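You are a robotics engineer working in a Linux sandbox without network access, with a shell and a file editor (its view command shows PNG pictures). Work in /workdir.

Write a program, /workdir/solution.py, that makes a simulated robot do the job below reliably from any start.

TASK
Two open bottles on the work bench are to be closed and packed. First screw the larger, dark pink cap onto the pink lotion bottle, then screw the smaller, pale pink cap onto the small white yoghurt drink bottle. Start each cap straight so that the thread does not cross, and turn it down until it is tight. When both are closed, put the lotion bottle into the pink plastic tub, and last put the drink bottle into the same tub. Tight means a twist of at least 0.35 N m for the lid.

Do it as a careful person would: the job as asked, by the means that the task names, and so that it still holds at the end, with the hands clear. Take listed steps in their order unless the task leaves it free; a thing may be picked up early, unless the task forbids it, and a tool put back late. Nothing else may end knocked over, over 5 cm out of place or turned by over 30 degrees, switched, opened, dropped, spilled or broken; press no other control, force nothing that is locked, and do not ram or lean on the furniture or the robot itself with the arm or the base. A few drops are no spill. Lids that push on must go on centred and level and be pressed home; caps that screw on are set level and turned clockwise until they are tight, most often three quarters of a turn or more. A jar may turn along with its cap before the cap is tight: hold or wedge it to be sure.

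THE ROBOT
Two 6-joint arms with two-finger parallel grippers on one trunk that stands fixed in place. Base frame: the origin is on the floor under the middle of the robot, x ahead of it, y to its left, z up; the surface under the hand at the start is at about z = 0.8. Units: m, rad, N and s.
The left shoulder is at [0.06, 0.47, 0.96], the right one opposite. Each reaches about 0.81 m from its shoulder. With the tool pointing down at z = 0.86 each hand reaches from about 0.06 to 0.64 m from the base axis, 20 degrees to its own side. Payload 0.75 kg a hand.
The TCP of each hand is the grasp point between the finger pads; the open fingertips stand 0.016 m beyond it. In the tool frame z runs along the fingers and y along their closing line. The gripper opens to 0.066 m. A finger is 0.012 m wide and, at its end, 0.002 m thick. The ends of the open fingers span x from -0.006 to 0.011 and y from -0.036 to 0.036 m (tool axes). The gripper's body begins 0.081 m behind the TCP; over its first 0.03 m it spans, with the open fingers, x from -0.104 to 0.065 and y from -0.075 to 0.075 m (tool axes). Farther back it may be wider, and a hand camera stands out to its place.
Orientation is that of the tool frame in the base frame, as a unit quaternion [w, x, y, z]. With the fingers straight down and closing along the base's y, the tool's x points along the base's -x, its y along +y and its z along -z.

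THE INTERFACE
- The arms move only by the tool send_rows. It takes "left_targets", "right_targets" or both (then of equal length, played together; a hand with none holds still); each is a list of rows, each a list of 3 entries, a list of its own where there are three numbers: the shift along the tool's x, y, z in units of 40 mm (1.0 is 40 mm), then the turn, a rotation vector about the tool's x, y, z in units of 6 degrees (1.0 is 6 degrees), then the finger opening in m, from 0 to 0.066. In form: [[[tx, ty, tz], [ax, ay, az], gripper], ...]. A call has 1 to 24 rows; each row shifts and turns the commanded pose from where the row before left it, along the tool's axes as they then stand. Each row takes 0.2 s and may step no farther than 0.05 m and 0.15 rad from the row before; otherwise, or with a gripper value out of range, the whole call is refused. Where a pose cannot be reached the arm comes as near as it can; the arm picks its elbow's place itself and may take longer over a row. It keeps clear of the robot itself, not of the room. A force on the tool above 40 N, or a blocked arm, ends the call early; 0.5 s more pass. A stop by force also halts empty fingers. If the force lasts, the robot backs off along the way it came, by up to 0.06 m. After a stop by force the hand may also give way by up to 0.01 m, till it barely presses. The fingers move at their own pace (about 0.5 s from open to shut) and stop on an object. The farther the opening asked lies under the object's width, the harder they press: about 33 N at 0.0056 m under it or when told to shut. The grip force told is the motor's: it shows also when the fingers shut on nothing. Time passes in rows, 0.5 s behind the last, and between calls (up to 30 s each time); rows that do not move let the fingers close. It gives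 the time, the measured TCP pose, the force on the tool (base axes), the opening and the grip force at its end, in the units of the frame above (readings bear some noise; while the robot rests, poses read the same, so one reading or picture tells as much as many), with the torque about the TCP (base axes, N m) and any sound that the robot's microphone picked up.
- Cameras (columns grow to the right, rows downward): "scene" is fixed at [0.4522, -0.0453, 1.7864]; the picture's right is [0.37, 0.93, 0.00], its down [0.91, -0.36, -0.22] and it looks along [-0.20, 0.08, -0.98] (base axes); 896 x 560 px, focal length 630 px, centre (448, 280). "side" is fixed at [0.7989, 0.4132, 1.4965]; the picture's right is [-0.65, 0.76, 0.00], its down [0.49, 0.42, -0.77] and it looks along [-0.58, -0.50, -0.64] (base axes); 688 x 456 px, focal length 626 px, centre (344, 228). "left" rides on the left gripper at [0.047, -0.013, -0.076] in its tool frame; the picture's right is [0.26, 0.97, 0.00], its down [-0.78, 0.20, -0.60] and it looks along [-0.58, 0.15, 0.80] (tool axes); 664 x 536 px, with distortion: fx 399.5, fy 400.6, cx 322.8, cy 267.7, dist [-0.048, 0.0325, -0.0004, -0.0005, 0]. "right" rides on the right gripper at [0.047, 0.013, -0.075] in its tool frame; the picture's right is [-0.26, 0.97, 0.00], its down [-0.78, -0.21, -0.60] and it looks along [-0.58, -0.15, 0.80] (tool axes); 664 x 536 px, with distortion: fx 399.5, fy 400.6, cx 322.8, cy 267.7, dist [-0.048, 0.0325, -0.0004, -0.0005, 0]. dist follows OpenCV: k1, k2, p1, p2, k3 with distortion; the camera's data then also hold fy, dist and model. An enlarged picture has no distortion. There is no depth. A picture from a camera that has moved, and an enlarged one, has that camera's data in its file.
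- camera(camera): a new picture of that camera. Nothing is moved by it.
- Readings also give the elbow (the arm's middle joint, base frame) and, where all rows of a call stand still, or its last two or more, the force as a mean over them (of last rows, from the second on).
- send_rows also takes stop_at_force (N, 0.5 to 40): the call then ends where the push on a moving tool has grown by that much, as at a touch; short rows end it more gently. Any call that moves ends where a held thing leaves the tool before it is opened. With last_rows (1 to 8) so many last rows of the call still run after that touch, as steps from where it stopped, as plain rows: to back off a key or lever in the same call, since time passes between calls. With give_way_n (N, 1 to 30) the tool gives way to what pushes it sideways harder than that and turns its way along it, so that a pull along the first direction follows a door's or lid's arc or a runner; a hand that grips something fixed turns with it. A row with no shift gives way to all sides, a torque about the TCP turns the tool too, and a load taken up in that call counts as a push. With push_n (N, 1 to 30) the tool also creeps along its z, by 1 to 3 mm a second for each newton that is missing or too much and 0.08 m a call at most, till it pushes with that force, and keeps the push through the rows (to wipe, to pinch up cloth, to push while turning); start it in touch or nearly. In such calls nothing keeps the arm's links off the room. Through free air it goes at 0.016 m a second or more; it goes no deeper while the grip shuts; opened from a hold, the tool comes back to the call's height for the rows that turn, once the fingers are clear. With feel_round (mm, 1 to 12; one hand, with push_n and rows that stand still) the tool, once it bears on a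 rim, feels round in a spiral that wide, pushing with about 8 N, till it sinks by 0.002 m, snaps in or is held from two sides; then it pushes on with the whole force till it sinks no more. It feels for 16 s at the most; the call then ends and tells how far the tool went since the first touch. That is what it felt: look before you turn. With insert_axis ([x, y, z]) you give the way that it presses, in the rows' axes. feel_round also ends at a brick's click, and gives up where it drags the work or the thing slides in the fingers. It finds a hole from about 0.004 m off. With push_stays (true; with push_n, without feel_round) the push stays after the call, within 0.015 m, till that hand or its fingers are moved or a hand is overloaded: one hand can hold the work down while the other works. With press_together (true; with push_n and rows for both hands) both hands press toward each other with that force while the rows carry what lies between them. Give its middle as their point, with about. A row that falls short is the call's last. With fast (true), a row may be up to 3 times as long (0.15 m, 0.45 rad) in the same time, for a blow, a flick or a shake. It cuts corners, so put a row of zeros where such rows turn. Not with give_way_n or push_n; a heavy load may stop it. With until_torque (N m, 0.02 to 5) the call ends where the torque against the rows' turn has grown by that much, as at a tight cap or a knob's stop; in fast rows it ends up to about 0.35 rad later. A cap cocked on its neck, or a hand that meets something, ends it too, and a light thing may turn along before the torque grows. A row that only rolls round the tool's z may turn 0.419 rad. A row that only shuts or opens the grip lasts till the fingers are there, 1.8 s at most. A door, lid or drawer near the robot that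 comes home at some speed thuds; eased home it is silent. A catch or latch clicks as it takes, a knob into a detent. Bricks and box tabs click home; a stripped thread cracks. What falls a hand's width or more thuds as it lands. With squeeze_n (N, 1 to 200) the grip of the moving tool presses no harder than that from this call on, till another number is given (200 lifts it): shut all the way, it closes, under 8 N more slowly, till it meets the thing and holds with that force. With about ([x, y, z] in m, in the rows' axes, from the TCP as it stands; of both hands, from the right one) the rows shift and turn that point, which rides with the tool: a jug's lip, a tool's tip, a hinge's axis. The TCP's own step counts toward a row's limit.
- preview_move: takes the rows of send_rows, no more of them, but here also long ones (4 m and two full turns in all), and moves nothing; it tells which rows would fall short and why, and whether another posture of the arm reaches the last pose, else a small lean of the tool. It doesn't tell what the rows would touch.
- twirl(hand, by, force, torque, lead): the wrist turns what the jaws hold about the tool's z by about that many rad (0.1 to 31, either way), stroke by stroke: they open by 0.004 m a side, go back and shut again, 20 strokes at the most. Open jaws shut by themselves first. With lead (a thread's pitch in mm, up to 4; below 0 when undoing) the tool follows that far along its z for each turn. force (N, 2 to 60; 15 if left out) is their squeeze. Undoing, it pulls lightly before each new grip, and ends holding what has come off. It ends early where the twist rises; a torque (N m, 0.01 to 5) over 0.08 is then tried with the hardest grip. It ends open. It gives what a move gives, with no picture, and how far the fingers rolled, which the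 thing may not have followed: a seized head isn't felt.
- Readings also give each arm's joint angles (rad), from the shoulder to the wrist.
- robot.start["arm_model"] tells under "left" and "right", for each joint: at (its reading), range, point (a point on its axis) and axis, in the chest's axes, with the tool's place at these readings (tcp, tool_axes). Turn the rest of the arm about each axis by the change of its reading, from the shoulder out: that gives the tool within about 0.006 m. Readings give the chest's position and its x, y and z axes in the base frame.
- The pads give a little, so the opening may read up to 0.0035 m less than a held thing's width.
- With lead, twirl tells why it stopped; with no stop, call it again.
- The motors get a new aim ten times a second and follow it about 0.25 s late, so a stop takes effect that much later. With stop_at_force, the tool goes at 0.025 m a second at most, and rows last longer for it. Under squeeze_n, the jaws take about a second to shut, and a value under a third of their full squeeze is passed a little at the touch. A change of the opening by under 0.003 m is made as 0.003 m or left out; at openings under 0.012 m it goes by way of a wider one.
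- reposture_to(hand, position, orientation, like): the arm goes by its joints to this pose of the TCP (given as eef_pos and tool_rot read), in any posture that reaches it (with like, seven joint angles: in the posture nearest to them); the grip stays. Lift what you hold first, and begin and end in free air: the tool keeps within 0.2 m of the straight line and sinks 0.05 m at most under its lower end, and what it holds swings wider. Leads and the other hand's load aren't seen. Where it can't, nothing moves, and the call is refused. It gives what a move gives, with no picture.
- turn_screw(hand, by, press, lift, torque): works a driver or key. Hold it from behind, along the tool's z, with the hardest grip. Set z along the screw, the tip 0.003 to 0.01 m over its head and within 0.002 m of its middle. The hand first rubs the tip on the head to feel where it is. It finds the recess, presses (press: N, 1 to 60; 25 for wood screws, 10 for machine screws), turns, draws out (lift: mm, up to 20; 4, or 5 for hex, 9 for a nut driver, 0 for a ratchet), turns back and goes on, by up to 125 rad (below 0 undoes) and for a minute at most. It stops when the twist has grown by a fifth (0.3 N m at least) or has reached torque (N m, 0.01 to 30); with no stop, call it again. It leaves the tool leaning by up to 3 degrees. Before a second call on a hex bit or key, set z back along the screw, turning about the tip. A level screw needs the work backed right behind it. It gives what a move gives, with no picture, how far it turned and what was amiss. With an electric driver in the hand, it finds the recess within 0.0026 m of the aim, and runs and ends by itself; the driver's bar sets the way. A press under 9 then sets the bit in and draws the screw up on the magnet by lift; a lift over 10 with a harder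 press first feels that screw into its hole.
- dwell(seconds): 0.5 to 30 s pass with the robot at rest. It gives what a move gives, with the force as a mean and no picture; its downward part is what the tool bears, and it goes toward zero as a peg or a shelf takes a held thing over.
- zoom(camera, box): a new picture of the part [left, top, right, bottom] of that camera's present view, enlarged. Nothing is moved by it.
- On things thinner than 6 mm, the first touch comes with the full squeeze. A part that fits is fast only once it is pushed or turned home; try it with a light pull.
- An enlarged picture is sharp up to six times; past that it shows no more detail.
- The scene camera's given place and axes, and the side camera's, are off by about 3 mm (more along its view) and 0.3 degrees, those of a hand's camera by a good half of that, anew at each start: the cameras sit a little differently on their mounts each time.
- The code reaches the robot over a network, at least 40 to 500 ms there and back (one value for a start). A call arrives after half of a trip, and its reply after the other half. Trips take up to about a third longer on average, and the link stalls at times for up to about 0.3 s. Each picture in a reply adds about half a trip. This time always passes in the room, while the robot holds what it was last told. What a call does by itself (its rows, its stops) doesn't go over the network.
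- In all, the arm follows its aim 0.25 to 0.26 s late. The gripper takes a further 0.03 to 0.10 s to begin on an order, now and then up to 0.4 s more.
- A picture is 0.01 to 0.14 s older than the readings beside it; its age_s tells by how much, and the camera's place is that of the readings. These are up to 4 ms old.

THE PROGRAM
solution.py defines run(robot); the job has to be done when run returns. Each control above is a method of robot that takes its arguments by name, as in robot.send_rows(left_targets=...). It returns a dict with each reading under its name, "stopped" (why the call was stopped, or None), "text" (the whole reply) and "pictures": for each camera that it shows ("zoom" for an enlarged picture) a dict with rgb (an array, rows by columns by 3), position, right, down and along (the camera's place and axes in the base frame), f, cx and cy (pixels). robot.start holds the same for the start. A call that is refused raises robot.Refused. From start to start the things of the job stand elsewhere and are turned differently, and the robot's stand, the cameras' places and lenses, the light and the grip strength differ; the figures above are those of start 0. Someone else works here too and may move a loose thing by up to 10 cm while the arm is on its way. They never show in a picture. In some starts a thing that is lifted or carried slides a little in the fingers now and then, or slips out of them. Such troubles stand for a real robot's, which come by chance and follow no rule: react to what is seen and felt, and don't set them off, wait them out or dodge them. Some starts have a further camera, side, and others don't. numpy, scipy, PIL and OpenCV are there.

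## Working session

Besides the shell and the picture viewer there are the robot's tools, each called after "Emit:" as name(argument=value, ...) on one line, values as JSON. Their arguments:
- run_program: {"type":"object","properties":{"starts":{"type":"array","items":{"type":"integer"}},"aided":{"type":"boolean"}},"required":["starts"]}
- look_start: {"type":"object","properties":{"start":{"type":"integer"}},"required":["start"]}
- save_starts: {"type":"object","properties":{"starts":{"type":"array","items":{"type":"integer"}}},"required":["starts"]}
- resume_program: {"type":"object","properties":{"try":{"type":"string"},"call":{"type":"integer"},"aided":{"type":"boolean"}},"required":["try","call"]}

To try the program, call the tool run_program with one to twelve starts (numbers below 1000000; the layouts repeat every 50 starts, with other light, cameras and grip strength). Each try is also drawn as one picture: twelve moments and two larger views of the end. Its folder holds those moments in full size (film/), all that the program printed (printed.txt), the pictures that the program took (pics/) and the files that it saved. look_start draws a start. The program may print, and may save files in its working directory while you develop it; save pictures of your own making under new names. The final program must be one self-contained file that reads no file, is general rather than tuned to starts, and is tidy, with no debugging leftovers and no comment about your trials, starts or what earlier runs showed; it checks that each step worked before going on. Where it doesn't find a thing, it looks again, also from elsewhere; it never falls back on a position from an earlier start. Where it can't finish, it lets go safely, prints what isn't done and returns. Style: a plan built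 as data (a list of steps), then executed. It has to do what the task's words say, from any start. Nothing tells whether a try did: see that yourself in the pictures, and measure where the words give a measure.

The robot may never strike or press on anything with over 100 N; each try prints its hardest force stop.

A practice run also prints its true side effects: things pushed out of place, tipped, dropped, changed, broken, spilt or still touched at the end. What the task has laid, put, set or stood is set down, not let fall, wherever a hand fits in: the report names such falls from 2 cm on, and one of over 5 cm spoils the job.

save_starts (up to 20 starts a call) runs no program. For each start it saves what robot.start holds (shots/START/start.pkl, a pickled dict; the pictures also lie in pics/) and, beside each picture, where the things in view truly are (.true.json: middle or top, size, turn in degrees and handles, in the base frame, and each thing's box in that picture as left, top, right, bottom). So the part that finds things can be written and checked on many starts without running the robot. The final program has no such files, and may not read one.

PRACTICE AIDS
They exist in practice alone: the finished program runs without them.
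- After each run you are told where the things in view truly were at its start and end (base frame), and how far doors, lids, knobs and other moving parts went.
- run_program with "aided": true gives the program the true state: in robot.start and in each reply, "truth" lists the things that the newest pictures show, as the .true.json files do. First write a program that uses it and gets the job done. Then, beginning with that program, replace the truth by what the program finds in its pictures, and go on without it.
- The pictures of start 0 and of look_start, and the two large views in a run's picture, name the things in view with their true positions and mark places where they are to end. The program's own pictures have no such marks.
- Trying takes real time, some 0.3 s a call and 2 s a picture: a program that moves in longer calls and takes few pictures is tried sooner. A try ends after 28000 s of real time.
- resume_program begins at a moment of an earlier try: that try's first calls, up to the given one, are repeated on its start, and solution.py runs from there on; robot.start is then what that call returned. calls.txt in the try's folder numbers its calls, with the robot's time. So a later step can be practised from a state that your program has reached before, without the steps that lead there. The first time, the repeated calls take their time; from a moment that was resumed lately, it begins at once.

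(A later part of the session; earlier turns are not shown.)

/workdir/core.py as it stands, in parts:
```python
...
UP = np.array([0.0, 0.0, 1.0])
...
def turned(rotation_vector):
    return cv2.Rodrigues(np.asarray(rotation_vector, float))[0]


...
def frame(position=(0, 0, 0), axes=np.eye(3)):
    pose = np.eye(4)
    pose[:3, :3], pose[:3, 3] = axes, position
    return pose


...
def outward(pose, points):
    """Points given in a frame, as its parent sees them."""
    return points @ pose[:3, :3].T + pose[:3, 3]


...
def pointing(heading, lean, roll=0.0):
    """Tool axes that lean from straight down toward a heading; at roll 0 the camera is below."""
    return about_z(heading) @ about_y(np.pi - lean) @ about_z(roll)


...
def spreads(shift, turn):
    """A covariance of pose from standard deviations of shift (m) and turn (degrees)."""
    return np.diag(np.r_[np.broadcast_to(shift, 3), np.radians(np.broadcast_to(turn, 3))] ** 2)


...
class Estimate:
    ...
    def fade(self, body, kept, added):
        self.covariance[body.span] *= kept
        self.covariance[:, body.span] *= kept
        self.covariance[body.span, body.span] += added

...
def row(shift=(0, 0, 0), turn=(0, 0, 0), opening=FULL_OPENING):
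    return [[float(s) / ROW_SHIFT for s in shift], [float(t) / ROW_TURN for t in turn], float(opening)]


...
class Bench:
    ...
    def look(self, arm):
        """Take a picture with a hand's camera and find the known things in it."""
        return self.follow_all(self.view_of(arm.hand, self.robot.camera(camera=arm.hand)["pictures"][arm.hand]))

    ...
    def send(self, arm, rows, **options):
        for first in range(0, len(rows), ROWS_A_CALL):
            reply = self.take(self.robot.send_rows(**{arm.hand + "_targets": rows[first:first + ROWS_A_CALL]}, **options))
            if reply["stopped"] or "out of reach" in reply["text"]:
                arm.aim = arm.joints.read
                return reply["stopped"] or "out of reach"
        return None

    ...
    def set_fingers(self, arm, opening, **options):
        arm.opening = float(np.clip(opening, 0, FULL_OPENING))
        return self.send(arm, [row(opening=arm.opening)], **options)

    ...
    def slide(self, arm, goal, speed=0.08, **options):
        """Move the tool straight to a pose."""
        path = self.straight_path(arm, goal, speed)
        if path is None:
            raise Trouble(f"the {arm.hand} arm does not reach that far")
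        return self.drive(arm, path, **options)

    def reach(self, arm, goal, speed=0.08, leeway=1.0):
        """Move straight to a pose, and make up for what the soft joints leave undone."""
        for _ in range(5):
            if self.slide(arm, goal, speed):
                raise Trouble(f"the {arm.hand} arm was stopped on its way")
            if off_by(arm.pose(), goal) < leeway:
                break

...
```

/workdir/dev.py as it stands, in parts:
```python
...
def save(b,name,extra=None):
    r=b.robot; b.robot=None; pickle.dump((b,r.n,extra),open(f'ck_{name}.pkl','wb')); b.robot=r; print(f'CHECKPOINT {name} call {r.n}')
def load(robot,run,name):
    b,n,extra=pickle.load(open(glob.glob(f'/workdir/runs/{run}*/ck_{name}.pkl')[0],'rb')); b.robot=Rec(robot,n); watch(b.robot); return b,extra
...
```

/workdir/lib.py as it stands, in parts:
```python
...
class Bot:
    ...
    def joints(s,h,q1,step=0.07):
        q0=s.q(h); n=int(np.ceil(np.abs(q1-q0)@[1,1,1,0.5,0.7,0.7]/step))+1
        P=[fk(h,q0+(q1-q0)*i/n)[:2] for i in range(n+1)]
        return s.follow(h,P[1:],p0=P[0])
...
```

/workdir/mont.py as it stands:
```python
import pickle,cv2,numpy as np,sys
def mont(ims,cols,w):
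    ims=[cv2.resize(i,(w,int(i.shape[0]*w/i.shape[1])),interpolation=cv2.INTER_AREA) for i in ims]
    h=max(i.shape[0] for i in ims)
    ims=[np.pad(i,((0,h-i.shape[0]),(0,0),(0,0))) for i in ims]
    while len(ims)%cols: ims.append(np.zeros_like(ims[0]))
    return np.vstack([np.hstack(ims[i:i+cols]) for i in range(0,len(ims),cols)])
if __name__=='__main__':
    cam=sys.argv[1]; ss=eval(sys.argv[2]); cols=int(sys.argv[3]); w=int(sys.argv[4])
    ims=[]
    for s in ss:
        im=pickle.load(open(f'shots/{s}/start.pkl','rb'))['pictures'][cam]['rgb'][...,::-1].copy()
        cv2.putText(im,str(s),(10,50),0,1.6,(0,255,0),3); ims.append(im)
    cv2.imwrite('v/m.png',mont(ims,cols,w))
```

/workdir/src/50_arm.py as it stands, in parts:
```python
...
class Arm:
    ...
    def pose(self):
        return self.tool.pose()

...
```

```bash
cd /workdir && cat src/50_arm.py src/60_world.py src/70_motion.py
```

```text
# ---------------------------------------------------------------- an arm

ROW_SHIFT, ROW_TURN, ROW_TIME, ROWS_A_CALL = 0.04, np.radians(6), 0.2, 24


def pose_read(reply, hand):
    w, x, y, z = reply[hand + "_tool_rot"]
    return frame(reply[hand + "_eef_pos"], Rotation.from_quat([x, y, z, w]).as_matrix())


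def row(shift=(0, 0, 0), turn=(0, 0, 0), opening=FULL_OPENING):
    return [[float(s) / ROW_SHIFT for s in shift], [float(t) / ROW_TURN for t in turn], float(opening)]


def eased(length):
    """Shares of a way, row by row, that is so many full rows long, with a gentle start and end."""
    count = int(np.ceil(length)) + (2 if length > 1 else 0)
    paces = np.minimum(np.minimum(np.arange(count) + 1, count - np.arange(count)), 2)
    return np.cumsum(paces) / paces.sum() if count > 1 else np.ones(1)


def off_by(pose, goal):
    """The miss of a pose, where 1 is about as near as the arm comes."""
    miss = step_between(pose, goal)
    return max(np.linalg.norm(miss[:2]) / 0.0007, abs(miss[2]) / 0.0018, np.linalg.norm(miss[3:]) / 0.01)


class Arm:
    """One arm: its readings, and where its tool and camera truly are."""

    def __init__(self, estimate, hand, start):
        self.hand, self.estimate = hand, estimate
        self.joints = Joints(estimate, hand)
        self.tool = Body(estimate, hand + " tool", Hand(FULL_OPENING), self.joints, frame(), TOOL_SLACK)
        self.mount = inverse(pose_read(start, hand)) @ camera_pose(start["pictures"][hand])
        self.camera = Body(estimate, hand, None, self.tool, self.mount, HAND_CAMERA_ERROR)
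        self.opening, self.load, self.calibrations = FULL_OPENING, None, 0
        self.take_readings(start)
        self.aim = self.joints.read

    def take_readings(self, reply):
        self.width = reply[self.hand + "_width"]
        self.force = np.array(reply[self.hand + "_force"])
        self.moment = np.array(reply[self.hand + "_moment"])
        self.tool.shape = Hand(self.width)
        self.take_pose(pose_read(reply, self.hand), np.delete(reply[self.hand + "_joint angles"], 2))

    def take_pose(self, pose, joints):
        """Adopt a pose as read. The farther the arm has gone, the less is known of its slack."""
        weights = np.repeat((20, 2), 3)
        motions = joint_motions(self.hand, joints, pose[:3, 3]) * weights[:, None]
        miss = step_between(links(self.hand, joints)[0], pose) * weights
        joints = joints + np.linalg.solve(motions.T @ motions + np.eye(6), motions.T @ miss)
        kept = np.exp(-np.linalg.norm((joints - self.joints.read) * (1, 1, 1, 0.5, 0.5, 0.3)) / 0.8)
        self.joints.read = joints
        self.tool.place = moved(frame(), kept * step_between(frame(), self.tool.place))
        self.estimate.fade(self.tool, kept, (1 - kept**2) * TOOL_SLACK)

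    def pose(self):
        return self.tool.pose()

    def angles(self):
        return self.joints.read + self.joints.offsets

    def angles_for(self, pose, like=None):
        """True joint angles for a true pose, or None if the arm cannot take it."""
        angles = joints_for(self.hand, pose @ inverse(self.tool.place), self.angles() if like is None else like)
        return angles if angles is not None and within_limits(angles - self.joints.offsets) else None

    def pose_at(self, angles):
        return links(self.hand, angles)[0] @ self.tool.place

    def bones(self, angles):
        """Shoulder, elbow and wrist, after the foot of the arm's base."""
        pivots = links(self.hand, angles)[1]
        return np.array([pivots[0] - 0.13 * UP, *pivots[1:4]])

    def softness(self, joints):
        """How far the command must lead each joint against gravity, and against friction."""
        tool, pivots, _ = links(self.hand, joints)
        wrist, tip = (np.linalg.norm((point - pivots[0])[:2]) for point in (pivots[3], tool[:3, 3]))
        shoulder = 0.035 * wrist + 0.02 * tip - 0.003
        return (np.array([0, -shoulder, -0.007, 0, -0.025 * (tip - wrist), 0]),
                np.array([0.0025, 0.005 + 0.45 * shoulder, 0.0075, 0.003, 0.004, 0.003]))

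    def rows(self, path):
        """The rows that lead through a list of true joint angles, with the lead that the soft joints need."""
        joints = np.array([self.angles(), *path]) - self.joints.offsets
        lead, aims = self.aim - joints[0] - self.softness(joints[0])[0], [self.aim]
        for i in range(1, len(joints)):
            gravity, friction = self.softness(joints[i])
            way = joints[min(i + 2, len(joints) - 1)] - joints[i - 1]
            sense = np.sign(way) * (np.abs(way) > 0.0006)
            lead = np.where(sense, sense * np.maximum(friction, sense * lead * (np.abs(way) < 0.02)), lead)
            aims.append(joints[i] + gravity + lead)
        rows = []
        for before, after in zip(aims, aims[1:]):
            size = step_between(links(self.hand, before)[0], links(self.hand, after)[0]).reshape(2, 3)
            parts = int((np.linalg.norm(size, axis=1) / (0.045, 0.135)).max()) + 1
            poses = [links(self.hand, aim)[0] for aim in np.linspace(before, after, parts + 1)]
            steps = [inverse(a) @ b for a, b in zip(poses, poses[1:])]
            rows += [row(step[:3, 3], turn_of(step[:3, :3]), self.opening) for step in steps]
        return rows, aims[-1]

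    def note_move(self, before, aim):
        """After a free move, each joint that has gone the way it was led sits at its friction's limit."""
        gravity, friction = self.softness(self.joints.read)
        lead, gone = aim - self.joints.read - gravity, self.joints.read - before
        self.aim = np.where(gone * np.sign(lead) > 0.004, self.joints.read + gravity + np.sign(lead) * friction, aim)


# ---------------------------------------------------------------- seeing the bench

SHAPES = {"tub": TUB, "lotion bottle": LOTION, "drink bottle": DRINK, "large cap": BIG_CAP, "small cap": SMALL_CAP}
SEARCHED = np.array([(0.2, -0.4), (0.76, 0.4)])


class Bench:
    """The robot, the things of the job, and the looking for them."""

    def __init__(self, robot):
        self.robot, self.estimate = robot, Estimate()
        self.arms = {hand: Arm(self.estimate, hand, robot.start) for hand in SIDE}
        self.things = {name: Body(self.estimate, name, shape) for name, shape in SHAPES.items()}
        self.fixed = {name: picture for name, picture in robot.start["pictures"].items() if name not in SIDE}
        self.cameras = {name: Body(self.estimate, name, None, None, camera_pose(picture), FIXED_CAMERA_ERROR)
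                        for name, picture in self.fixed.items()}
        self.cameras.update({hand: arm.camera for hand, arm in self.arms.items()})
        self.wood = dict.fromkeys(self.cameras, np.array([205, 180, 145], np.float32))
        for name, picture in robot.start["pictures"].items():
            self.view_of(name, picture)

    def known(self, *left_out):
        return [thing for thing in self.things.values() if thing.place is not None and thing not in left_out]

    def view_of(self, name, picture):
        """A view with the robot's own parts marked in it."""
        own = self.arms.get(name)
        if own:
            own.take_pose(camera_pose(picture) @ inverse(own.mount), own.joints.read)
        view = View(picture, self.cameras[name], self.wood[name])
        self.wood[name] = view.wood
        if own and own.load is None and own.width > 0.05 and own.calibrations < 3:
            self.calibrate(own, view)
        for arm in self.arms.values():
            parts = arm.tool.shape.parts
            for part in parts[:2 * len(FINGER_BLOCKS)] if arm is own else parts:
                view.cover(outward(arm.pose(), part), 0.0007 if arm is own else 0.005)
            bones = arm.bones(arm.angles())
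            ball = LINK_RADIUS * unit(np.array(list(itertools.product((-1, 0, 1), repeat=3))))
            for start, end in () if arm is own else zip(bones, bones[1:]):
                view.cover((np.linspace(start, end, 12)[:, None] + ball).reshape(-1, 3), 0.005)
        return view

    def calibrate(self, arm, view):
        """Learn how the hand's camera sits from where it shows the open fingers."""
        covariance = self.estimate.relative(arm.tool, arm.camera)[1]
        match = refine(view, arm.tool.shape, arm.pose(), [], arm.pose(), covariance, 5 if arm.calibrations else 16)
        if match.fit > 0.6:
            self.estimate.correct(arm.tool, arm.camera, match.pose, match.covariance)
            arm.calibrations += 1
            view.pose = arm.camera.pose()
        return match

    def take_in(self, view, thing, match):
        if match.good:
            self.estimate.correct(thing, view.camera, match.pose, match.covariance)
            view.pose = view.camera.pose()
        return match

    def follow(self, view, thing):
        """Find a thing near where it is thought to be."""
        covariance = self.estimate.relative(thing, view.camera)[1]
        return self.take_in(view, thing, match_near(view, thing.shape, thing.pose(), covariance, self.known(thing)))

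    def follow_all(self, view):
        """Find all known things in a view, the plainest first; gives a match for each."""
        shares = {thing: Outline(view, thing.shape, thing.pose(), self.known(thing), most=60).share
                  for thing in self.known()}
        order = sorted((thing for thing in shares if shares[thing] > 0.1), key=lambda thing: -shares[thing])
        matches = {thing: self.follow(view, thing) for thing in order}
        for i, thing in enumerate(order):
            if not matches[thing].good and any(matches[later].good for later in order[i:]):
                matches[thing] = self.follow(view, thing)
        return matches

    def search(self, view, thing):
        """Look for a thing all over the bench; it stays unknown if the view does not show it."""
        shape, others = thing.shape, self.known(thing)
        tile, pitch = (0.14, 0.009) if shape is TUB else (0.07, 0.003)
        within = np.arange(-tile / 2, tile / 2, pitch)
        steps = np.array([(x, y, 0, 0, 0, 0) for x in within for y in within])
        candidates = []
        for x, y in itertools.product(*(np.arange(low + tile / 2, high, tile) for low, high in SEARCHED.T)):
            middle = np.array([x, y, BENCH + shape.height / 2])
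            if not view.holds(view.project(middle + steps[:, :3])).any():
                continue
            blur = int(np.clip(round(pitch * view.focal[0] / np.linalg.norm(middle - view.eye)), 1, 10))
            for heading in np.arange(0, np.pi, np.pi / 20 if shape is TUB else np.pi):
                pose = frame((x, y, BENCH), about_z(heading))
                scores = promise(view, shape, pose, others, steps, blur)
                candidates.append((scores.max(), moved(pose, steps[scores.argmax()]), blur))
        matches = []
        for _, pose, blur in sorted(candidates, key=lambda candidate: -candidate[0])[:5]:
            thing.settle(None, pose, ON_BENCH)
            covariance = self.estimate.relative(thing, view.camera)[1]
            matches.append((refine(view, shape, pose, others, pose, covariance, 1.5 * blur + 2), pose))
        matches = [(match, pose) for match, pose in matches if match.good and match.outline.share > 0.4]
        match, pose = max(matches, key=lambda m: m[0].fit * m[0].paint, default=(None, None))
        thing.settle(None, pose, ON_BENCH)
        return match and self.take_in(view, thing, match)

    # ------------------------------------------------------------ looking

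    def look(self, arm):
        """Take a picture with a hand's camera and find the known things in it."""
        return self.follow_all(self.view_of(arm.hand, self.robot.camera(camera=arm.hand)["pictures"][arm.hand]))

    def zoom(self, name, points):
        """A view from a fixed camera that is enlarged round some points; None if it does not show them."""
        whole = View(self.fixed[name], self.cameras[name], self.wood[name])
        pixels = whole.project(points)
        low, high = np.maximum(pixels.min(0), 0), np.minimum(pixels.max(0), whole.size)
        if np.any(high - low < 12):
            return None
        return self.view_of(name, self.robot.zoom(camera=name, box=[int(v) for v in (*low, *high)])["pictures"]["zoom"])

    # ------------------------------------------------------------ room to move

    def clearance(self, arm, angles, ignored=(), hand=None, other_arm=True):
        """The least distance of an arm with its load, at these joint angles, from all that is known."""
        pose, bones = arm.pose_at(angles), arm.bones(angles)
        body = (hand or arm.tool.shape).hull()
        ground = outward(pose, body)
        least = (ground[:, 2] - np.where(ground[:, 0] < STAND_FRONT, STAND_TOP, BENCH)).min()
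        carried = [thing for thing in self.known() if self.carrier(thing) is arm]
        points = np.vstack([ground] + [outward(pose @ inverse(arm.pose()) @ thing.pose(), thing.shape.hull())
                                       for thing in carried])
        radii = np.r_[np.zeros(len(points)), np.full(16, LINK_RADIUS)]
        points = np.vstack([points, np.linspace(bones[2], bones[3], 16)])
        obstacles = [thing for thing in self.known(*ignored, *carried)]
        for thing in obstacles:
            local = inward(thing.pose(), points)
            near = np.hypot(local[:, 0], local[:, 1]) < thing.shape.radius + 0.08
            least = (thing.shape.distance(local[near]) - radii[near]).min(initial=least)
        if other_arm:
            other = self.other(arm)
            local = inward(other.pose(), points)
            near = np.linalg.norm(local + 0.1 * UP, axis=1) < 0.22
            least = (other.tool.shape.distance(local[near]) - radii[near]).min(initial=least)
            start, end = other.bones(other.angles())[2:]
            along = np.clip((points - start) @ (end - start) / FOREARM**2, 0, 1)[:, None]
            least = min(least, (np.linalg.norm(points - start - along * (end - start), axis=1) - radii).min() - LINK_RADIUS)
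        return least

    def other(self, arm):
        return next(other for other in self.arms.values() if other is not arm)

    def carrier(self, thing):
        """The arm that a thing rides on, if any."""
        while thing.parent is not None and thing in self.things.values():
            thing = thing.parent
        return next((arm for arm in self.arms.values() if arm.tool is thing), None)

    # ------------------------------------------------------------ moving

    def take(self, reply):
        for arm in self.arms.values():
            arm.take_readings(reply)
        return reply

    def send(self, arm, rows, **options):
        for first in range(0, len(rows), ROWS_A_CALL):
            reply = self.take(self.robot.send_rows(**{arm.hand + "_targets": rows[first:first + ROWS_A_CALL]}, **options))
            if reply["stopped"] or "out of reach" in reply["text"]:
                arm.aim = arm.joints.read
                return reply["stopped"] or "out of reach"
        return None

    def drive(self, arm, path, **options):
        """Move through a list of true joint angles; tells why the arm stopped, if it did."""
        before, (rows, aim) = arm.joints.read, arm.rows(path)
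        stopped = self.send(arm, rows, **options)
        if not stopped:
            arm.note_move(before, aim)
        return stopped

    def reposture(self, arm, angles):
        """Move by the joints, as is needed where the wrist straightens on the way."""
        joints = angles - arm.joints.offsets
        aim = joints + arm.softness(joints)[0]
        pose = links(arm.hand, aim)[0]
        x, y, z, w = Rotation.from_matrix(pose[:3, :3]).as_quat()
        reply = self.take(self.robot.reposture_to(hand=arm.hand, position=pose[:3, 3].tolist(),
                                                  orientation=[w, x, y, z], like=np.insert(aim, 2, 0).tolist()))
        arm.aim = arm.joints.read if reply["stopped"] else aim
        return reply["stopped"]

    def set_fingers(self, arm, opening, **options):
        arm.opening = float(np.clip(opening, 0, FULL_OPENING))
        return self.send(arm, [row(opening=arm.opening)], **options)

    def straight_path(self, arm, goal, speed, like=None):
        """True joint angles, row by row, that take the tool straight to a pose; None if out of reach."""
        angles = arm.angles() if like is None else like
        start = arm.pose_at(angles)
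        step, path = step_between(start, goal), []
        for share in eased(max(np.linalg.norm(step[:3]), 0.25 * np.linalg.norm(step[3:])) / (speed * ROW_TIME)):
            angles = arm.angles_for(moved(start, share * step), angles)
            if angles is None:
                return None
            path.append(angles)
        return path

    def slide(self, arm, goal, speed=0.08, **options):
        """Move the tool straight to a pose."""
        path = self.straight_path(arm, goal, speed)
        if path is None:
            raise Trouble(f"the {arm.hand} arm does not reach that far")
        return self.drive(arm, path, **options)

    def reach(self, arm, goal, speed=0.08, leeway=1.0):
        """Move straight to a pose, and make up for what the soft joints leave undone."""
        for _ in range(5):
            if self.slide(arm, goal, speed):
                raise Trouble(f"the {arm.hand} arm was stopped on its way")
            if off_by(arm.pose(), goal) < leeway:
                break

    def leg(self, arm, start, end):
        """True joint angles, row by row, evenly from one posture to another."""
        sweep = joint_motions(arm.hand, (start + end) / 2, arm.pose_at(start)[:3, 3]) @ (end - start)
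        length = max(np.linalg.norm(sweep * np.repeat((1, 0.3), 3)) / 0.03, np.abs(end - start).sum() / 0.22)
        return [start + share * (end - start) for share in eased(length)] if length > 0.01 else []

    def route(self, arm, goal):
        """Legs that lead through free air to the goal angles, over things where need be."""
        start, lift = arm.angles(), np.array([0, -1, 0, 0, 1, 0])
        lifts = sorted(itertools.product((0, 0.1, 0.2, 0.35, 0.5), repeat=2), key=sum)
        detours = [[start + first * lift, *between, goal + last * lift]
                   for between in ([], [PARKED]) for first, last in lifts]
        ends = [(arm.pose_at(angles)[:3, 3], self.clearance(arm, angles) - 0.002) for angles in (start, goal)]

        def free(angles, margin):
            place = arm.pose_at(angles)[:3, 3]
            return self.clearance(arm, angles) > min(margin, *(room + 0.25 * np.linalg.norm(place - end)
                                                               for end, room in ends))

        for margin, vias in itertools.product((0.04, 0.025, 0.012), detours):
            corners = [start, *np.clip(vias, JOINT_LOW, JOINT_HIGH), goal]
            legs = [self.leg(arm, a, b) for a, b in zip(corners, corners[1:])]
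            if all(free(angles, margin) for leg in legs for angles in leg):
                return [leg for leg in legs if leg]
        raise Trouble(f"no free way for the {arm.hand} arm")

    def travel(self, arm, goal):
        """Go through free air to the goal angles."""
        for _ in range(4):
            for leg in self.route(arm, goal):
                wrist = np.array([arm.angles(), *leg])[:, 4] - arm.joints.offsets[4]
                straightens = wrist.min() < 0.15 and wrist.max() > -0.15
                if self.reposture(arm, leg[-1]) if straightens else self.drive(arm, leg):
                    break
            if np.abs(step_between(arm.pose(), arm.pose_at(goal)) * np.repeat((1, 0.15), 3)).max() < 0.018:
                return
        raise Trouble(f"the {arm.hand} arm does not get where it should")
```

```bash
cd /workdir && cat dev.py solution.py build.sh ov.py; ls runs
```

```text
"dev harness: counts calls, keeps overlays and checkpoints"
import core, pickle, os, cv2, time, traceback
from dbg import *
class Rec:
    def __init__(s,robot,n=0):
        s._r=robot; s.start=robot.start; s.Refused=robot.Refused; s.n=n; s.truth=robot.start.get('truth'); s.last=robot.start; s.pics=[]; s.verbose=False
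    def __getattr__(s,name):
        f=getattr(s._r,name)
        def call(**k):
            r=f(**k); s.n+=1
            if r.get('truth'): s.truth=r['truth']
            if 'left_eef_pos' in r: s.last=r
            if r.get('stopped'): print(f'  [{s.n}] STOP',r['stopped'])
            extra=[l for l in r.get('text','').split('\n') if l and not l.startswith(('left_','right_','time_s','chest','left joints','right joints'))]
            if extra and name not in('camera','zoom'): print(f'  [{s.n}] TEXT',' | '.join(extra)[:400])
            return r
        return call
def watch(rec):
    os.makedirs('ov',exist_ok=True)
    fa=core.Bench.follow_all; vo=core.Bench.view_of; se=core.Bench.search
    def view_of(b,name,pic):
        v=vo(b,name,pic); v.tag=f'{rec.n:03d}_{name}'; v.M={}; return v
    def note(v,M):
        v.M.update(M); cv2.imwrite(f'ov/{v.tag}.jpg',draw(v,v.M.values(),1,text=v.tag))
    def follow_all(b,v,*a,**k):
        M=fa(b,v,*a,**k); note(v,M); print(f'  {v.tag}',' '.join(f'{t.name[:3]}:{say(m)}' for t,m in M.items())); return M
    def search(b,v,t,*a,**k):
        m=se(b,v,t,*a,**k); note(v,{t:m}); print(f'  {v.tag} search {t.name} {say(m)}',t.pose()[:3,3]*1000 if m else ''); return m
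    core.Bench.view_of=view_of; core.Bench.follow_all=follow_all; core.Bench.search=search
def save(b,name,extra=None):
    r=b.robot; b.robot=None; pickle.dump((b,r.n,extra),open(f'ck_{name}.pkl','wb')); b.robot=r; print(f'CHECKPOINT {name} call {r.n}')
def load(robot,run,name):
    b,n,extra=pickle.load(open(glob.glob(f'/workdir/runs/{run}*/ck_{name}.pkl')[0],'rb')); b.robot=Rec(robot,n); watch(b.robot); return b,extra
def fresh(robot):
    rec=Rec(robot); watch(rec); return core.Bench(rec)
def err(a,b): s=step_between(b,a); return np.r_[s[:3]*1000,np.degrees(s[3:])]
def truth(b,*names):
    for t in b.robot.truth or []:
        if any(n in t['name'] for n in names) and 'centre' in t: print('   TRUE',{k:v for k,v in t.items() if k not in('box',)})
import sys; sys.path.insert(0,'/workdir')
from dev import *
def servo(b,arm,goal,n=3,tag='',lee=1):
    for i in range(n):
        b.reach(arm,goal(),leeway=lee); e0=err(arm.pose(),goal()); b.look(arm); e=err(arm.pose(),goal()); print(tag,'before',e0,'after look',e)
        if off_by(arm.pose(),goal())<1.5*lee: break
def run(robot):
    b=fresh(robot); L,R=b.arms['left'],b.arms['right']; T=b.things
    for a in (L,R): b.travel(a,PARKED)
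    v=b.zoom('scene',np.array([(x,y,z) for x in (0.22,0.7) for y in (-0.3,0.3) for z in (0.8,0.9)]))
    for t in T.values(): b.search(v,t)
    cap,bot=T['large cap'],T['lotion bottle']
    p=cap.pose()[:3,3]; az=np.arctan2(*(p-shoulder_of('left'))[1::-1])
    def over(up): ax=pointing(az,0,-0.6); return frame(cap.pose()[:3,3]+UP*(FINGERTIP+0.005+up)-ax[:,0]*0.0005,ax)
    b.travel(L,L.angles_for(over(0.12))); b.look(L)
    b.set_fingers(L,0.056)
    servo(b,L,lambda:over(0.03),tag='cap',lee=2)
    servo(b,L,lambda:over(0),tag='cap0')
    b.set_fingers(L,0); L.load=cap; print('width',L.width)
    pl=inverse(L.pose())@cap.pose(); pl[1,3]=0
    cap.settle(L.tool,pl,spreads(0.001,1.5)); print(cap.place[:3,3]*1000,np.degrees(cap.place[:2,2]))
    b.look(L); print(cap.place[:3,3]*1000,np.degrees(cap.place[:2,2]))
    b.slide(L,moved(L.pose(),UP*0.14)); b.look(L); print(cap.place[:3,3]*1000,np.degrees(cap.place[:2,2]))
    b.travel(L,L.angles_for(frame((0.27,0.3,1.05),pointing(-0.7,0,-0.6))))
    p=bot.pose()[:3,3]; az=np.arctan2(*(p-shoulder_of('right'))[1::-1])
    b.travel(R,R.angles_for(frame(p+[-0.06,-0.12,0.2],pointing(az,0.3)))); b.look(R)
    def hold(back,up):
        ax=pointing(az,np.radians(80)); return frame(bot.pose()[:3,3]+UP*(0.066+up)-ax[:,2]*(0.005+back),ax)
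    b.travel(R,R.angles_for(hold(0.06,0.025))); b.look(R)
    servo(b,R,lambda:hold(0.045,0),tag='hold',lee=2)
    servo(b,R,lambda:hold(0,0),tag='hold0')
    b.set_fingers(R,0); R.load=bot; print('width',R.width)
    b.estimate.fade(bot,1,spreads((0.001,0.001,0.0003),(0.7,0.7,0)))
    b.look(R); truth(b,'lotion'); print(err(bot.pose(),frame()))
    save(b,'held')
    laz=np.arctan2(*(p-shoulder_of('left'))[1::-1]); print('az',az,laz)
    def on(up,roll=-2.2):
        B=bot.pose(); ax=pointing(laz,0,roll); ax=turned(np.cross(UP,B[:3,2]))@ax
        G=frame((0,0,0),ax); C=G@cap.place; ax=turned(np.cross(C[:3,2],B[:3,2]))@ax
        return frame(outward(B,UP*(0.116+up))-ax@cap.place[:3,3],ax)
    print([b.clearance(L,L.angles_for(on(0,r)),[bot]) for r in np.arange(-2.8,2.9,0.4)])
    b.travel(L,L.angles_for(on(0.04,0))); b.look(L)
    servo(b,L,lambda:on(0.012,0),tag='on')
    b.look(R); print(err(L.pose(),on(0.012,0))); truth(b,'lotion','lid')
    save(b,'above',laz)
#!/bin/bash
cd /workdir && cat src/*.py > core.py && python -c "import core"
import sys,glob,cv2
from mont import mont
run=sorted(glob.glob(f'runs/{sys.argv[1]}*'))[0]
fs=sorted(glob.glob(run+'/ov/*.jpg'))
if sys.argv[2]!='all': want=eval(sys.argv[2]); fs=[f for f in fs if int(f.split('/')[-1][:3]) in want]
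cv2.imwrite('v/m.png',mont([cv2.imread(f) for f in fs],int(sys.argv[3]),int(sys.argv[4])))
004_start0
005_start16
006_start21
006_start29
006_start41
007_start12
007_start14
008_start0
009_start0
010_start0
011_start0
011_start1
011_start2
011_start3
012_start1
012_start2
012_start3
013_start1
014_start0
```

```bash
cd /workdir && cat dbg.py | head -60; tail -20 runs/014_start0/printed.txt; tail -12 runs/014_start0/calls.txt | cut -c1-200
```

```text
import numpy as np, cv2, pickle, json, glob
from core import *
from mont import mont
np.set_printoptions(precision=2,suppress=True,linewidth=200)
def true_things(truth):
    out={}
    for t in truth or []:
        if 'centre' not in t or 'size' not in t:
            if t['name']=='pink strainer tub' and 'top' in t and 'tub' not in out: out['tub']=frame([*t['top'][:2],0.8],about_z(np.radians(t['yaw'])))
            continue
        n={'lotion bottle':'lotion bottle','yoghurt drink':'drink bottle','pink strainer tub':'tub'}.get(t['name'])
        if t['name']=='lid': n='large cap' if max(t['size'])>0.036 else 'small cap'
        if n: out[n]=frame([*t['centre'][:2],t['foot_top_z'][0]],about_z(np.radians(t['yaw'])))
    return out
def start(s):
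    st=pickle.load(open(f'/workdir/shots/{s}/start.pkl','rb')); tr=[]
    for f in glob.glob(f'/workdir/shots/{s}/pics/*.true.json'): tr+=json.load(open(f))['things']
    return st,true_things(tr)
class Fake:
    def __init__(s,st): s.start=st
def draw(view,matches,k=2,box=None,text=''):
    im=cv2.resize(np.clip(view.colours-BLACK,0,255).astype(np.uint8)[...,::-1],None,fx=k,fy=k,interpolation=cv2.INTER_CUBIC)
    m=cv2.resize((view.robot_range<9).astype(np.uint8),None,fx=k,fy=k,interpolation=cv2.INTER_NEAREST)
    im[(cv2.dilate(m,np.ones((3,3),np.uint8))-m)>0]=(255,255,0)
    P=[]
    for mt in matches:
        if not mt or not len(mt.outline): continue
        o=mt.outline; P.append(o.pixels)
        for i,uv in enumerate(o.pixels):
            col=(0,255,0) if hasattr(o,'hits') and o.hits[i] else (0,0,255)
            if not mt.good and col[1]: col=(0,255,255)
            cv2.circle(im,tuple((((uv+0.5)*k-0.5)*8).round().astype(int)),8,col,-1,cv2.LINE_AA,3)
    if box is not None and P:
        pts=np.vstack(P)*k; c=(pts.min(0)+pts.max(0))/2; h=max(np.ptp(pts,axis=0).max()/2+10*k,20*k)
        im=cv2.getRectSubPix(im,(int(2*h),int(2*h)),(float(c[0]),float(c[1]))); im=cv2.resize(im,(box,box),interpolation=cv2.INTER_AREA)
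    cv2.putText(im,text,(5,22),0,0.7,(255,0,0),2)
    return im
def say(m): return '-' if not m else f'{m.fit:.2f}/{m.paint:.2f}/{m.outline.share:.2f}'
width 0.0478
  036_right lot:0.76/0.98/0.51
   TRUE {'name': 'lotion bottle', 'centre': [0.367, 0.138, 0.859], 'size': [0.05, 0.05, 0.116], 'yaw': 14.0, 'tilt': 0, 'foot_top_z': [0.801, 0.917]}
[371.28 137.47 800.49   0.03   0.07   3.12]
CHECKPOINT held call 36
az 1.1013131604983244 -0.8180799639709907
[np.float64(0.017141293216403803), np.float64(0.01019386271838809), np.float64(0.012439338428715805), np.float64(0.009061992738634232), np.float64(0.012760039747226056), np.float64(0.01018601746732314), np.float64(0.010215119070059767), np.float64(0.009353575629286695), np.float64(0.01115112284313277), np.float64(0.026542047148020605), np.float64(0.025966392437000243), np.float64(0.026761627998686987), np.float64(0.012628129042709), np.float64(0.010901483160095836), np.float64(0.01252770600082481)]
  038_left lar:1.00/0.99/0.69 lot:0.96/0.98/0.48 tub:1.00/1.00/0.32
  040_left lar:0.96/0.98/0.70 lot:0.92/0.99/0.36 tub:0.96/1.00/0.21
on before [ 0.32  0.09  1.55 -0.04 -0.33 -0.2 ] after look [ 0.64 -0.9   0.24 -0.2  -0.2  -0.15]
  046_left lar:0.98/0.99/0.70 lot:0.97/1.00/0.33 tub:0.98/1.00/0.20
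on before [-1.01 -0.24 -0.1   0.14  0.12 -0.22] after look [-0.98 -1.03 -1.12 -0.07  0.15 -0.11]
  048_left lar:0.96/0.98/0.69 lot:1.00/1.00/0.33 tub:1.00/1.00/0.21
on before [ 0.06 -0.13  0.32 -0.01 -0.17  0.01] after look [ 0.44 -0.62 -0.68 -0.1  -0.14  0.1 ]
  049_right lot:0.20/0.97/0.46 lar:0.37/0.53/0.37
[ 0.44 -0.62 -0.68 -0.1  -0.14  0.1 ]
   TRUE {'name': 'lotion bottle', 'centre': [0.368, 0.14, 0.864], 'size': [0.05, 0.05, 0.116], 'yaw': 14.0, 'tilt': 1, 'foot_top_z': [0.806, 0.923]}
   TRUE {'name': 'lid', 'centre': [0.368, 0.139, 0.944], 'size': [0.038, 0.038, 0.02], 'yaw': -121.0, 'tilt': 1, 'foot_top_z': [0.934, 0.954]}
   TRUE {'name': 'lid', 'centre': [0.3, -0.2, 0.805], 'size': [0.034, 0.034, 0.01], 'yaw': -90.0, 'tilt': 0, 'foot_top_z': [0.8, 0.81]}
CHECKPOINT above call 49
38 57.5 s camera
39 59.1 s send_rows
40 59.2 s camera
41 60.1 s send_rows
42 60.9 s send_rows
43 61.7 s send_rows
44 62.5 s send_rows
45 63.2 s send_rows
46 63.3 s camera
47 64.2 s send_rows
48 64.3 s camera
49 64.5 s camera
```

View /workdir/runs/014_start0/film.png

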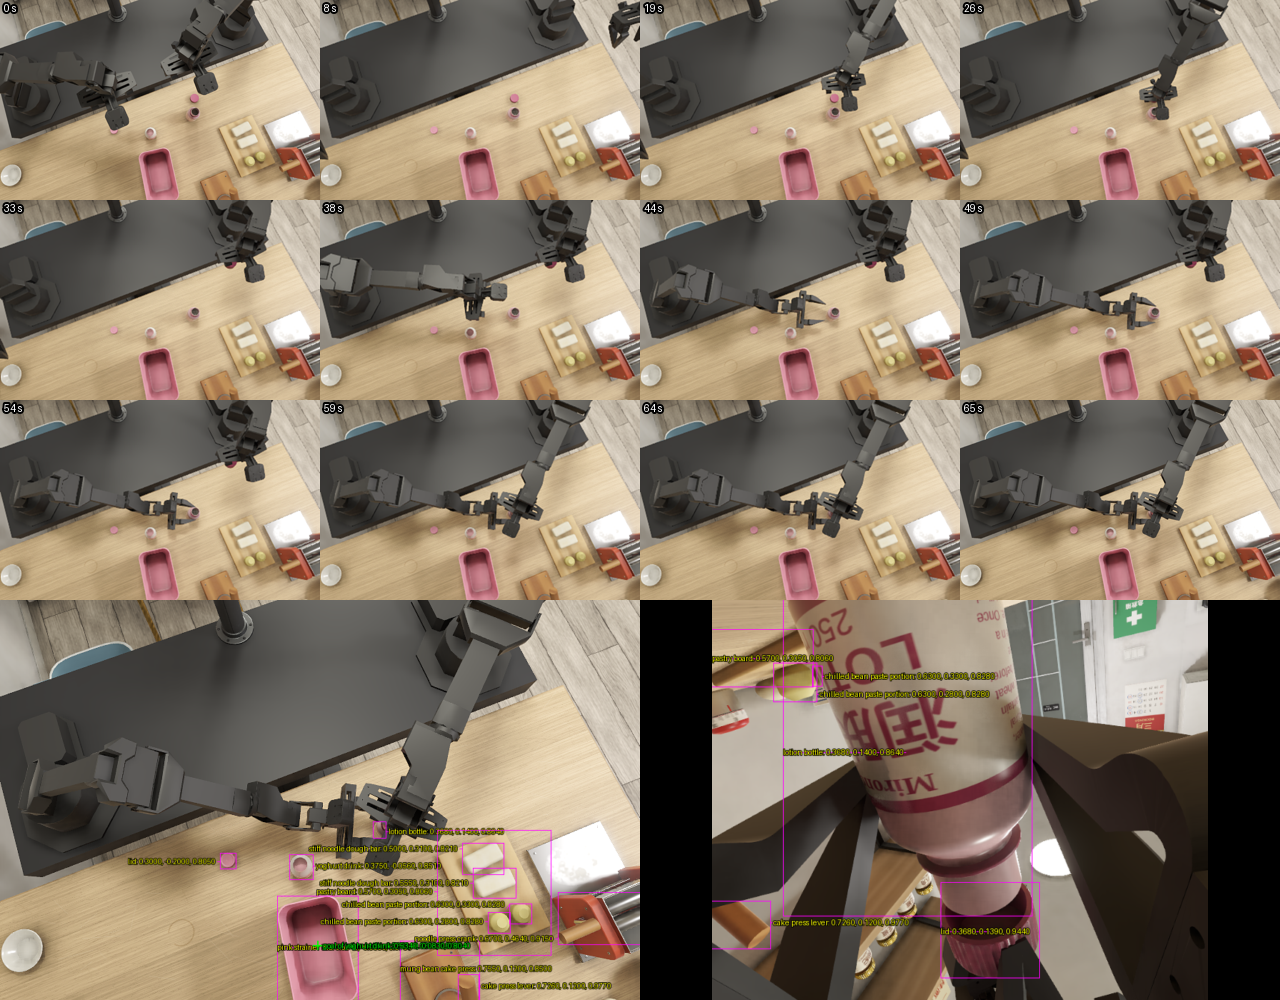

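```bash
cd /workdir && cat >> dev.py <<'E'
def tr(b,*names):
    out=[]
    for t in b.robot.truth or []:
        if 'centre' in t and 'size' in t and any(n in t['name'] for n in names):
            if t['name']=='lid' and t['foot_top_z'][0]<0.83 and len(names)>1: continue
            ex={k:v for k,v in t.items() if k not in('box','name','centre','size','yaw','tilt','foot_top_z')}
            out.append(f"{t['name'][:3]} {t['centre'][0]*1e3:.0f},{t['centre'][1]*1e3:.0f},{t['foot_top_z'][0]*1e3:.0f} y{t['yaw']:.0f} t{t['tilt']} {ex or ''}")
    return ' | '.join(out)
E
cat > solution.py <<'E'
import sys; sys.path.insert(0,'/workdir')
from dev import *
def run(robot):
    b,laz=load(robot,'014','above'); L,R=b.arms['left'],b.arms['right']; T=b.things
    cap,bot=T['large cap'],T['lotion bottle']
    def st(tag): print(tag,'Lz %.1f'%(L.pose()[2,3]*1e3),'xy',L.pose()[:2,3]*1e3,'j5 %.2f'%L.joints.read[5],'F',L.force,'M',L.moment,'w %.1f'%(L.width*1e3),'RM',R.moment[2],tr(b,'lotion','lid'))
    st('start')
    for i in range(3):
        b.send(R,[row(R.pose()[:3,:3].T@(-UP*0.004),opening=0)]*1+[row(opening=0)]*2); print('R',R.pose()[:3,3]*1e3,R.force); st('holder down')
    R.aim=R.joints.read
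    b.estimate.fade(bot,1,spreads((0.002,0.002,0.0003),(0.7,0.7,0)))
    def on(up,roll=0):
        B=bot.pose(); ax=pointing(laz,0,roll); ax=turned(np.cross(UP,B[:3,2]))@ax
        G=frame((0,0,0),ax); C=G@cap.place; ax=turned(np.cross(C[:3,2],B[:3,2]))@ax
        return frame(outward(B,UP*(0.116+up))-ax@cap.place[:3,3],ax)
    b.look(L); b.look(R)
    b.reach(L,on(0.006,-1.2)); b.look(L); b.look(R);  b.reach(L,on(0.004,-1.2)); st('hover')
    save(b,'hover',laz)
    b.slide(L,on(-0.004,-1.2),speed=0.02); st('down')
    b.send(L,[row(opening=0)]*8,push_n=5); st('push')
    b.look(R)
    for i in range(7):
        b.send(L,[row(turn=(0,0,0.2),opening=0)]*2,push_n=5); st('turn')
    b.look(R); st('end')
    save(b,'turned',laz)
E
```

```text
(no output)
```

Emit:
resume_program(try="014_start0", call=49, aided=true)

```text
start 0: the program ran to its end; ended at 87 s after 21 calls; force stops 0; side effects: lotion is still touched; lotion/cap is still touched; picture: runs/015_start0/film.png
truly, at the start (base frame, m): lotion bottle middle [0.367, 0.138, 0.858], turned 14.0 degrees; yoghurt drink middle [0.375, -0.056, 0.851], turned 66.0 degrees; pink strainer tub top [0.534, -0.083, 0.804], turned 171.0 degrees; lid middle [0.3, 0.18, 0.81], turned -90.0 degrees; lid middle [0.3, -0.2, 0.805], turned -90.0 degrees; pink strainer tub middle [0.534, -0.083, 0.876], turned 171.0 degrees; stiff noodle dough bar middle [0.5, 0.31, 0.821], turned -86.0 degrees
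truly, at the end (base frame, m): lotion bottle middle [0.369, 0.14, 0.858], turned 14.0 degrees; yoghurt drink middle [0.375, -0.056, 0.851], turned 66.0 degrees; pink strainer tub top [0.534, -0.083, 0.804], turned 171.0 degrees; lid middle [0.369, 0.14, 0.912], turned 147.0 degrees; stiff noodle dough bar middle [0.5, 0.31, 0.821], turned -86.0 degrees; stiff noodle dough bar middle [0.555, 0.31, 0.821], turned -91.0 degrees; pastry board middle [0.57, 0.305, 0.806], turned -90.0 degrees; pink strainer tub middle [0.534, -0.083, 0.876], turned 171.0 degrees; chilled bean paste portion middle [0.63, 0.28, 0.828], turned -90.0 degrees; chilled bean paste portion middle [0.63, 0.33, 0.828], turned -90.0 degrees; lid middle [0.3, -0.2, 0.805], turned -90.0 degrees; cake press lever middle [0.726, 0.12, 0.977], turned to -0.0 degrees (shut 0.0, open 44.0); mung bean cake press middle [0.755, 0.12, 0.85], turned -90.0 degrees; cup sealer power switch middle [0.627, -0.205, 0.817], turned to -10.0 degrees (shut -10.0, open 10.0); noodle press crank middle [0.67, 0.464, 0.915], turned to 0.0 degrees (shut 0.0, open 360.0)
truly, parts that move: pastry tool drawer slides from 0 (shut) to 328 (open) mm: 0 at the start, 0 to 0 on the way, 0 at the end; cake press lever turns from 0 (shut) to 44 (open) degrees: -0 at the start, -0 to -0 on the way, -0 at the end; cup sealer power switch turns from -10 (shut) to 10 (open) degrees: -10 at the start, -10 to -10 on the way, -10 at the end; noodle press crank turns from 0 (shut) to 360 (open) degrees: 0 at the start, 0 to 0 on the way, 0 at the end
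[-1.2  0.7 -8.3] M [-0.24 -0.11 -0.02] w 36.0 RM 0.04 lot 368,140,806 y14 t1  | lid 368,139,934 y-121 t1 
R [371.52 135.43 877.91] [-0.1 -2.7  0.5]
holder down Lz 950.6 xy [374.24 134.91] j5 -0.05 F [-0.4 -0.2 -7.4] M [-0.22 -0.14 -0.05] w 36.0 RM 0.04 lot 367,141,807 y14 t1  | lid 368,139,935 y-121 t1 
R [371.19 136.   879.11] [ -5.8 -13.2   5.8]
holder down Lz 951.4 xy [374.54 135.01] j5 -0.05 F [-0.7 -0.9 -7.5] M [-0.17 -0.08 -0.03] w 36.0 RM -0.03 lot 367,141,809 y14 t2  | lid 368,139,935 y-121 t1 
  053_left lar:0.99/0.98/0.69 lot:0.69/0.99/0.40 tub:0.94/1.00/0.22
  054_right lar:0.33/0.52/0.42 lot:0.21/0.75/0.43
  057_left lar:0.94/1.00/0.69 lot:0.36/0.86/0.57
  058_right lot:0.13/0.72/0.42 lar:0.55/0.68/0.26
hover Lz 942.5 xy [373.59 136.11] j5 1.14 F [ 7.3 -7.   8.1] M [0.26 0.27 0.06] w 36.0 RM 0.02 lot 366,143,807 y14 t2  | lid 369,139,925 y-52 t0 
CHECKPOINT hover call 59
down Lz 938.8 xy [373.64 135.93] j5 1.14 F [ 5.2 -6.6 10.7] M [ 0.35  0.11 -0.01] w 36.0 RM -0.02 lot 366,142,804 y14 t1  | lid 369,139,921 y-52 t0 
push Lz 936.8 xy [373.46 136.02] j5 1.14 F [ 5.6 -6.4 11.2] M [0.33 0.17 0.02] w 36.0 RM -0.02 lot 366,142,802 y14 t1  | lid 369,139,919 y-52 t0 
  062_right lot:0.48/0.95/0.45 lar:0.42/0.71/0.27
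turn Lz 935.9 xy [373.22 136.31] j5 0.74 F [ 0.2 -2.1  8.5] M [0.19 0.06 0.03] w 36.0 RM -0.05 lot 367,141,801 y14 t1  | lid 368,139,918 y-75 t0 
turn Lz 931.6 xy [373.03 137.51] j5 0.34 F [ 2.4 -4.8  6.9] M [ 0.28  0.24 -0.02] w 36.0 RM -0.01 lot 368,141,801 y14 t1  | lid 368,141,913 y-98 t1 
turn Lz 925.2 xy [372.4  137.51] j5 -0.06 F [-2.9  0.8  2.5] M [-0.2  -0.25  0.02] w 36.0 RM -0.02 lot 367,141,802 y14 t1  | lid 367,141,907 y-121 t1 
turn Lz 923.3 xy [373.39 137.37] j5 -0.46 F [ 5.9 -6.2 11.6] M [0.2  0.35 0.07] w 36.0 RM -0.03 lot 368,141,802 y14 t0  | lid 369,141,905 y-144 t0 
turn Lz 922.9 xy [373.39 137.18] j5 -0.86 F [ 1.2 -2.6  8.5] M [0.21 0.06 0.05] w 36.0 RM -0.02 lot 369,141,802 y14 t0  | lid 369,141,904 y-167 t0 
turn Lz 921.1 xy [373.33 136.72] j5 -1.26 F [-0.1 -1.   6.4] M [-0.07 -0.11  0.  ] w 36.0 RM -0.04 lot 369,140,800 y14 t0  | lid 369,140,902 y171 t0 
turn Lz 920.7 xy [373.53 136.62] j5 -1.66 F [ 5.6 -6.9 16.7] M [0.47 0.32 0.04] w 36.0 RM 0.03 lot 369,140,800 y14 t0  | lid 369,140,902 y147 t0 
  070_right lot:0.79/0.99/0.35 lar:0.69/0.82/0.25
end Lz 922.1 xy [372.58 137.02] j5 -1.66 F [ 5.6 -6.9 16.7] M [0.47 0.32 0.04] w 36.0 RM 0.03 lot 369,140,800 y14 t0  | lid 369,140,902 y147 t0 
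CHECKPOINT turned call 70
```

```bash
cd /workdir && head -8 runs/015_start0/printed.txt; cat > solution.py <<'E'
import sys; sys.path.insert(0,'/workdir')
from dev import *
def run(robot):
    b,laz=load(robot,'015','turned'); L,R=b.arms['left'],b.arms['right']; T=b.things
    cap,bot=T['large cap'],T['lotion bottle']
    def st(tag): print(tag,'Lz %.1f'%(L.pose()[2,3]*1e3),'j5 %.2f'%L.joints.read[5],'Fz',L.force[2],'Mz',L.moment[2],'w %.1f'%(L.width*1e3),'RM',R.moment[2],tr(b,'lotion','lid'))
    st('start')
    for k in range(3):
        b.set_fingers(L,0.048)
        b.send(L,[row(turn=(0,0,-0.4),opening=0.048)]*7); st('back')
        b.set_fingers(L,0); st('grip')
        for i in range(4):
            s=b.send(L,[row(turn=(0,0,0.1),opening=0)]*7,push_n=3,until_torque=0.25); st('turn')
            if s: break
        if s: break
    b.look(R); st('end')
    save(b,'turned',laz)
E
```

```text
start Lz 949.1 xy [373.47 134.65] j5 -0.05 F [-0.6  0.9 -7.2] M [-0.19 -0.09  0.  ] w 36.0 RM 0.01 lot 368,140,806 y14 t1  | lid 368,139,934 y-121 t1 
R [371.59 134.96 876.21] [ 2.   1.1 -2.7]
holder down Lz 950.1 xy [374.07 135.09] j5 -0.05 F [-1.2  0.7 -8.3] M [-0.24 -0.11 -0.02] w 36.0 RM 0.04 lot 368,140,806 y14 t1  | lid 368,139,934 y-121 t1 
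R [371.52 135.43 877.91] [-0.1 -2.7  0.5]
holder down Lz 950.6 xy [374.24 134.91] j5 -0.05 F [-0.4 -0.2 -7.4] M [-0.22 -0.14 -0.05] w 36.0 RM 0.04 lot 367,141,807 y14 t1  | lid 368,139,935 y-121 t1 
R [371.19 136.   879.11] [ -5.8 -13.2   5.8]
holder down Lz 951.4 xy [374.54 135.01] j5 -0.05 F [-0.7 -0.9 -7.5] M [-0.17 -0.08 -0.03] w 36.0 RM -0.03 lot 367,141,809 y14 t2  | lid 368,139,935 y-121 t1 
  053_left lar:0.99/0.98/0.69 lot:0.69/0.99/0.40 tub:0.94/1.00/0.22
```

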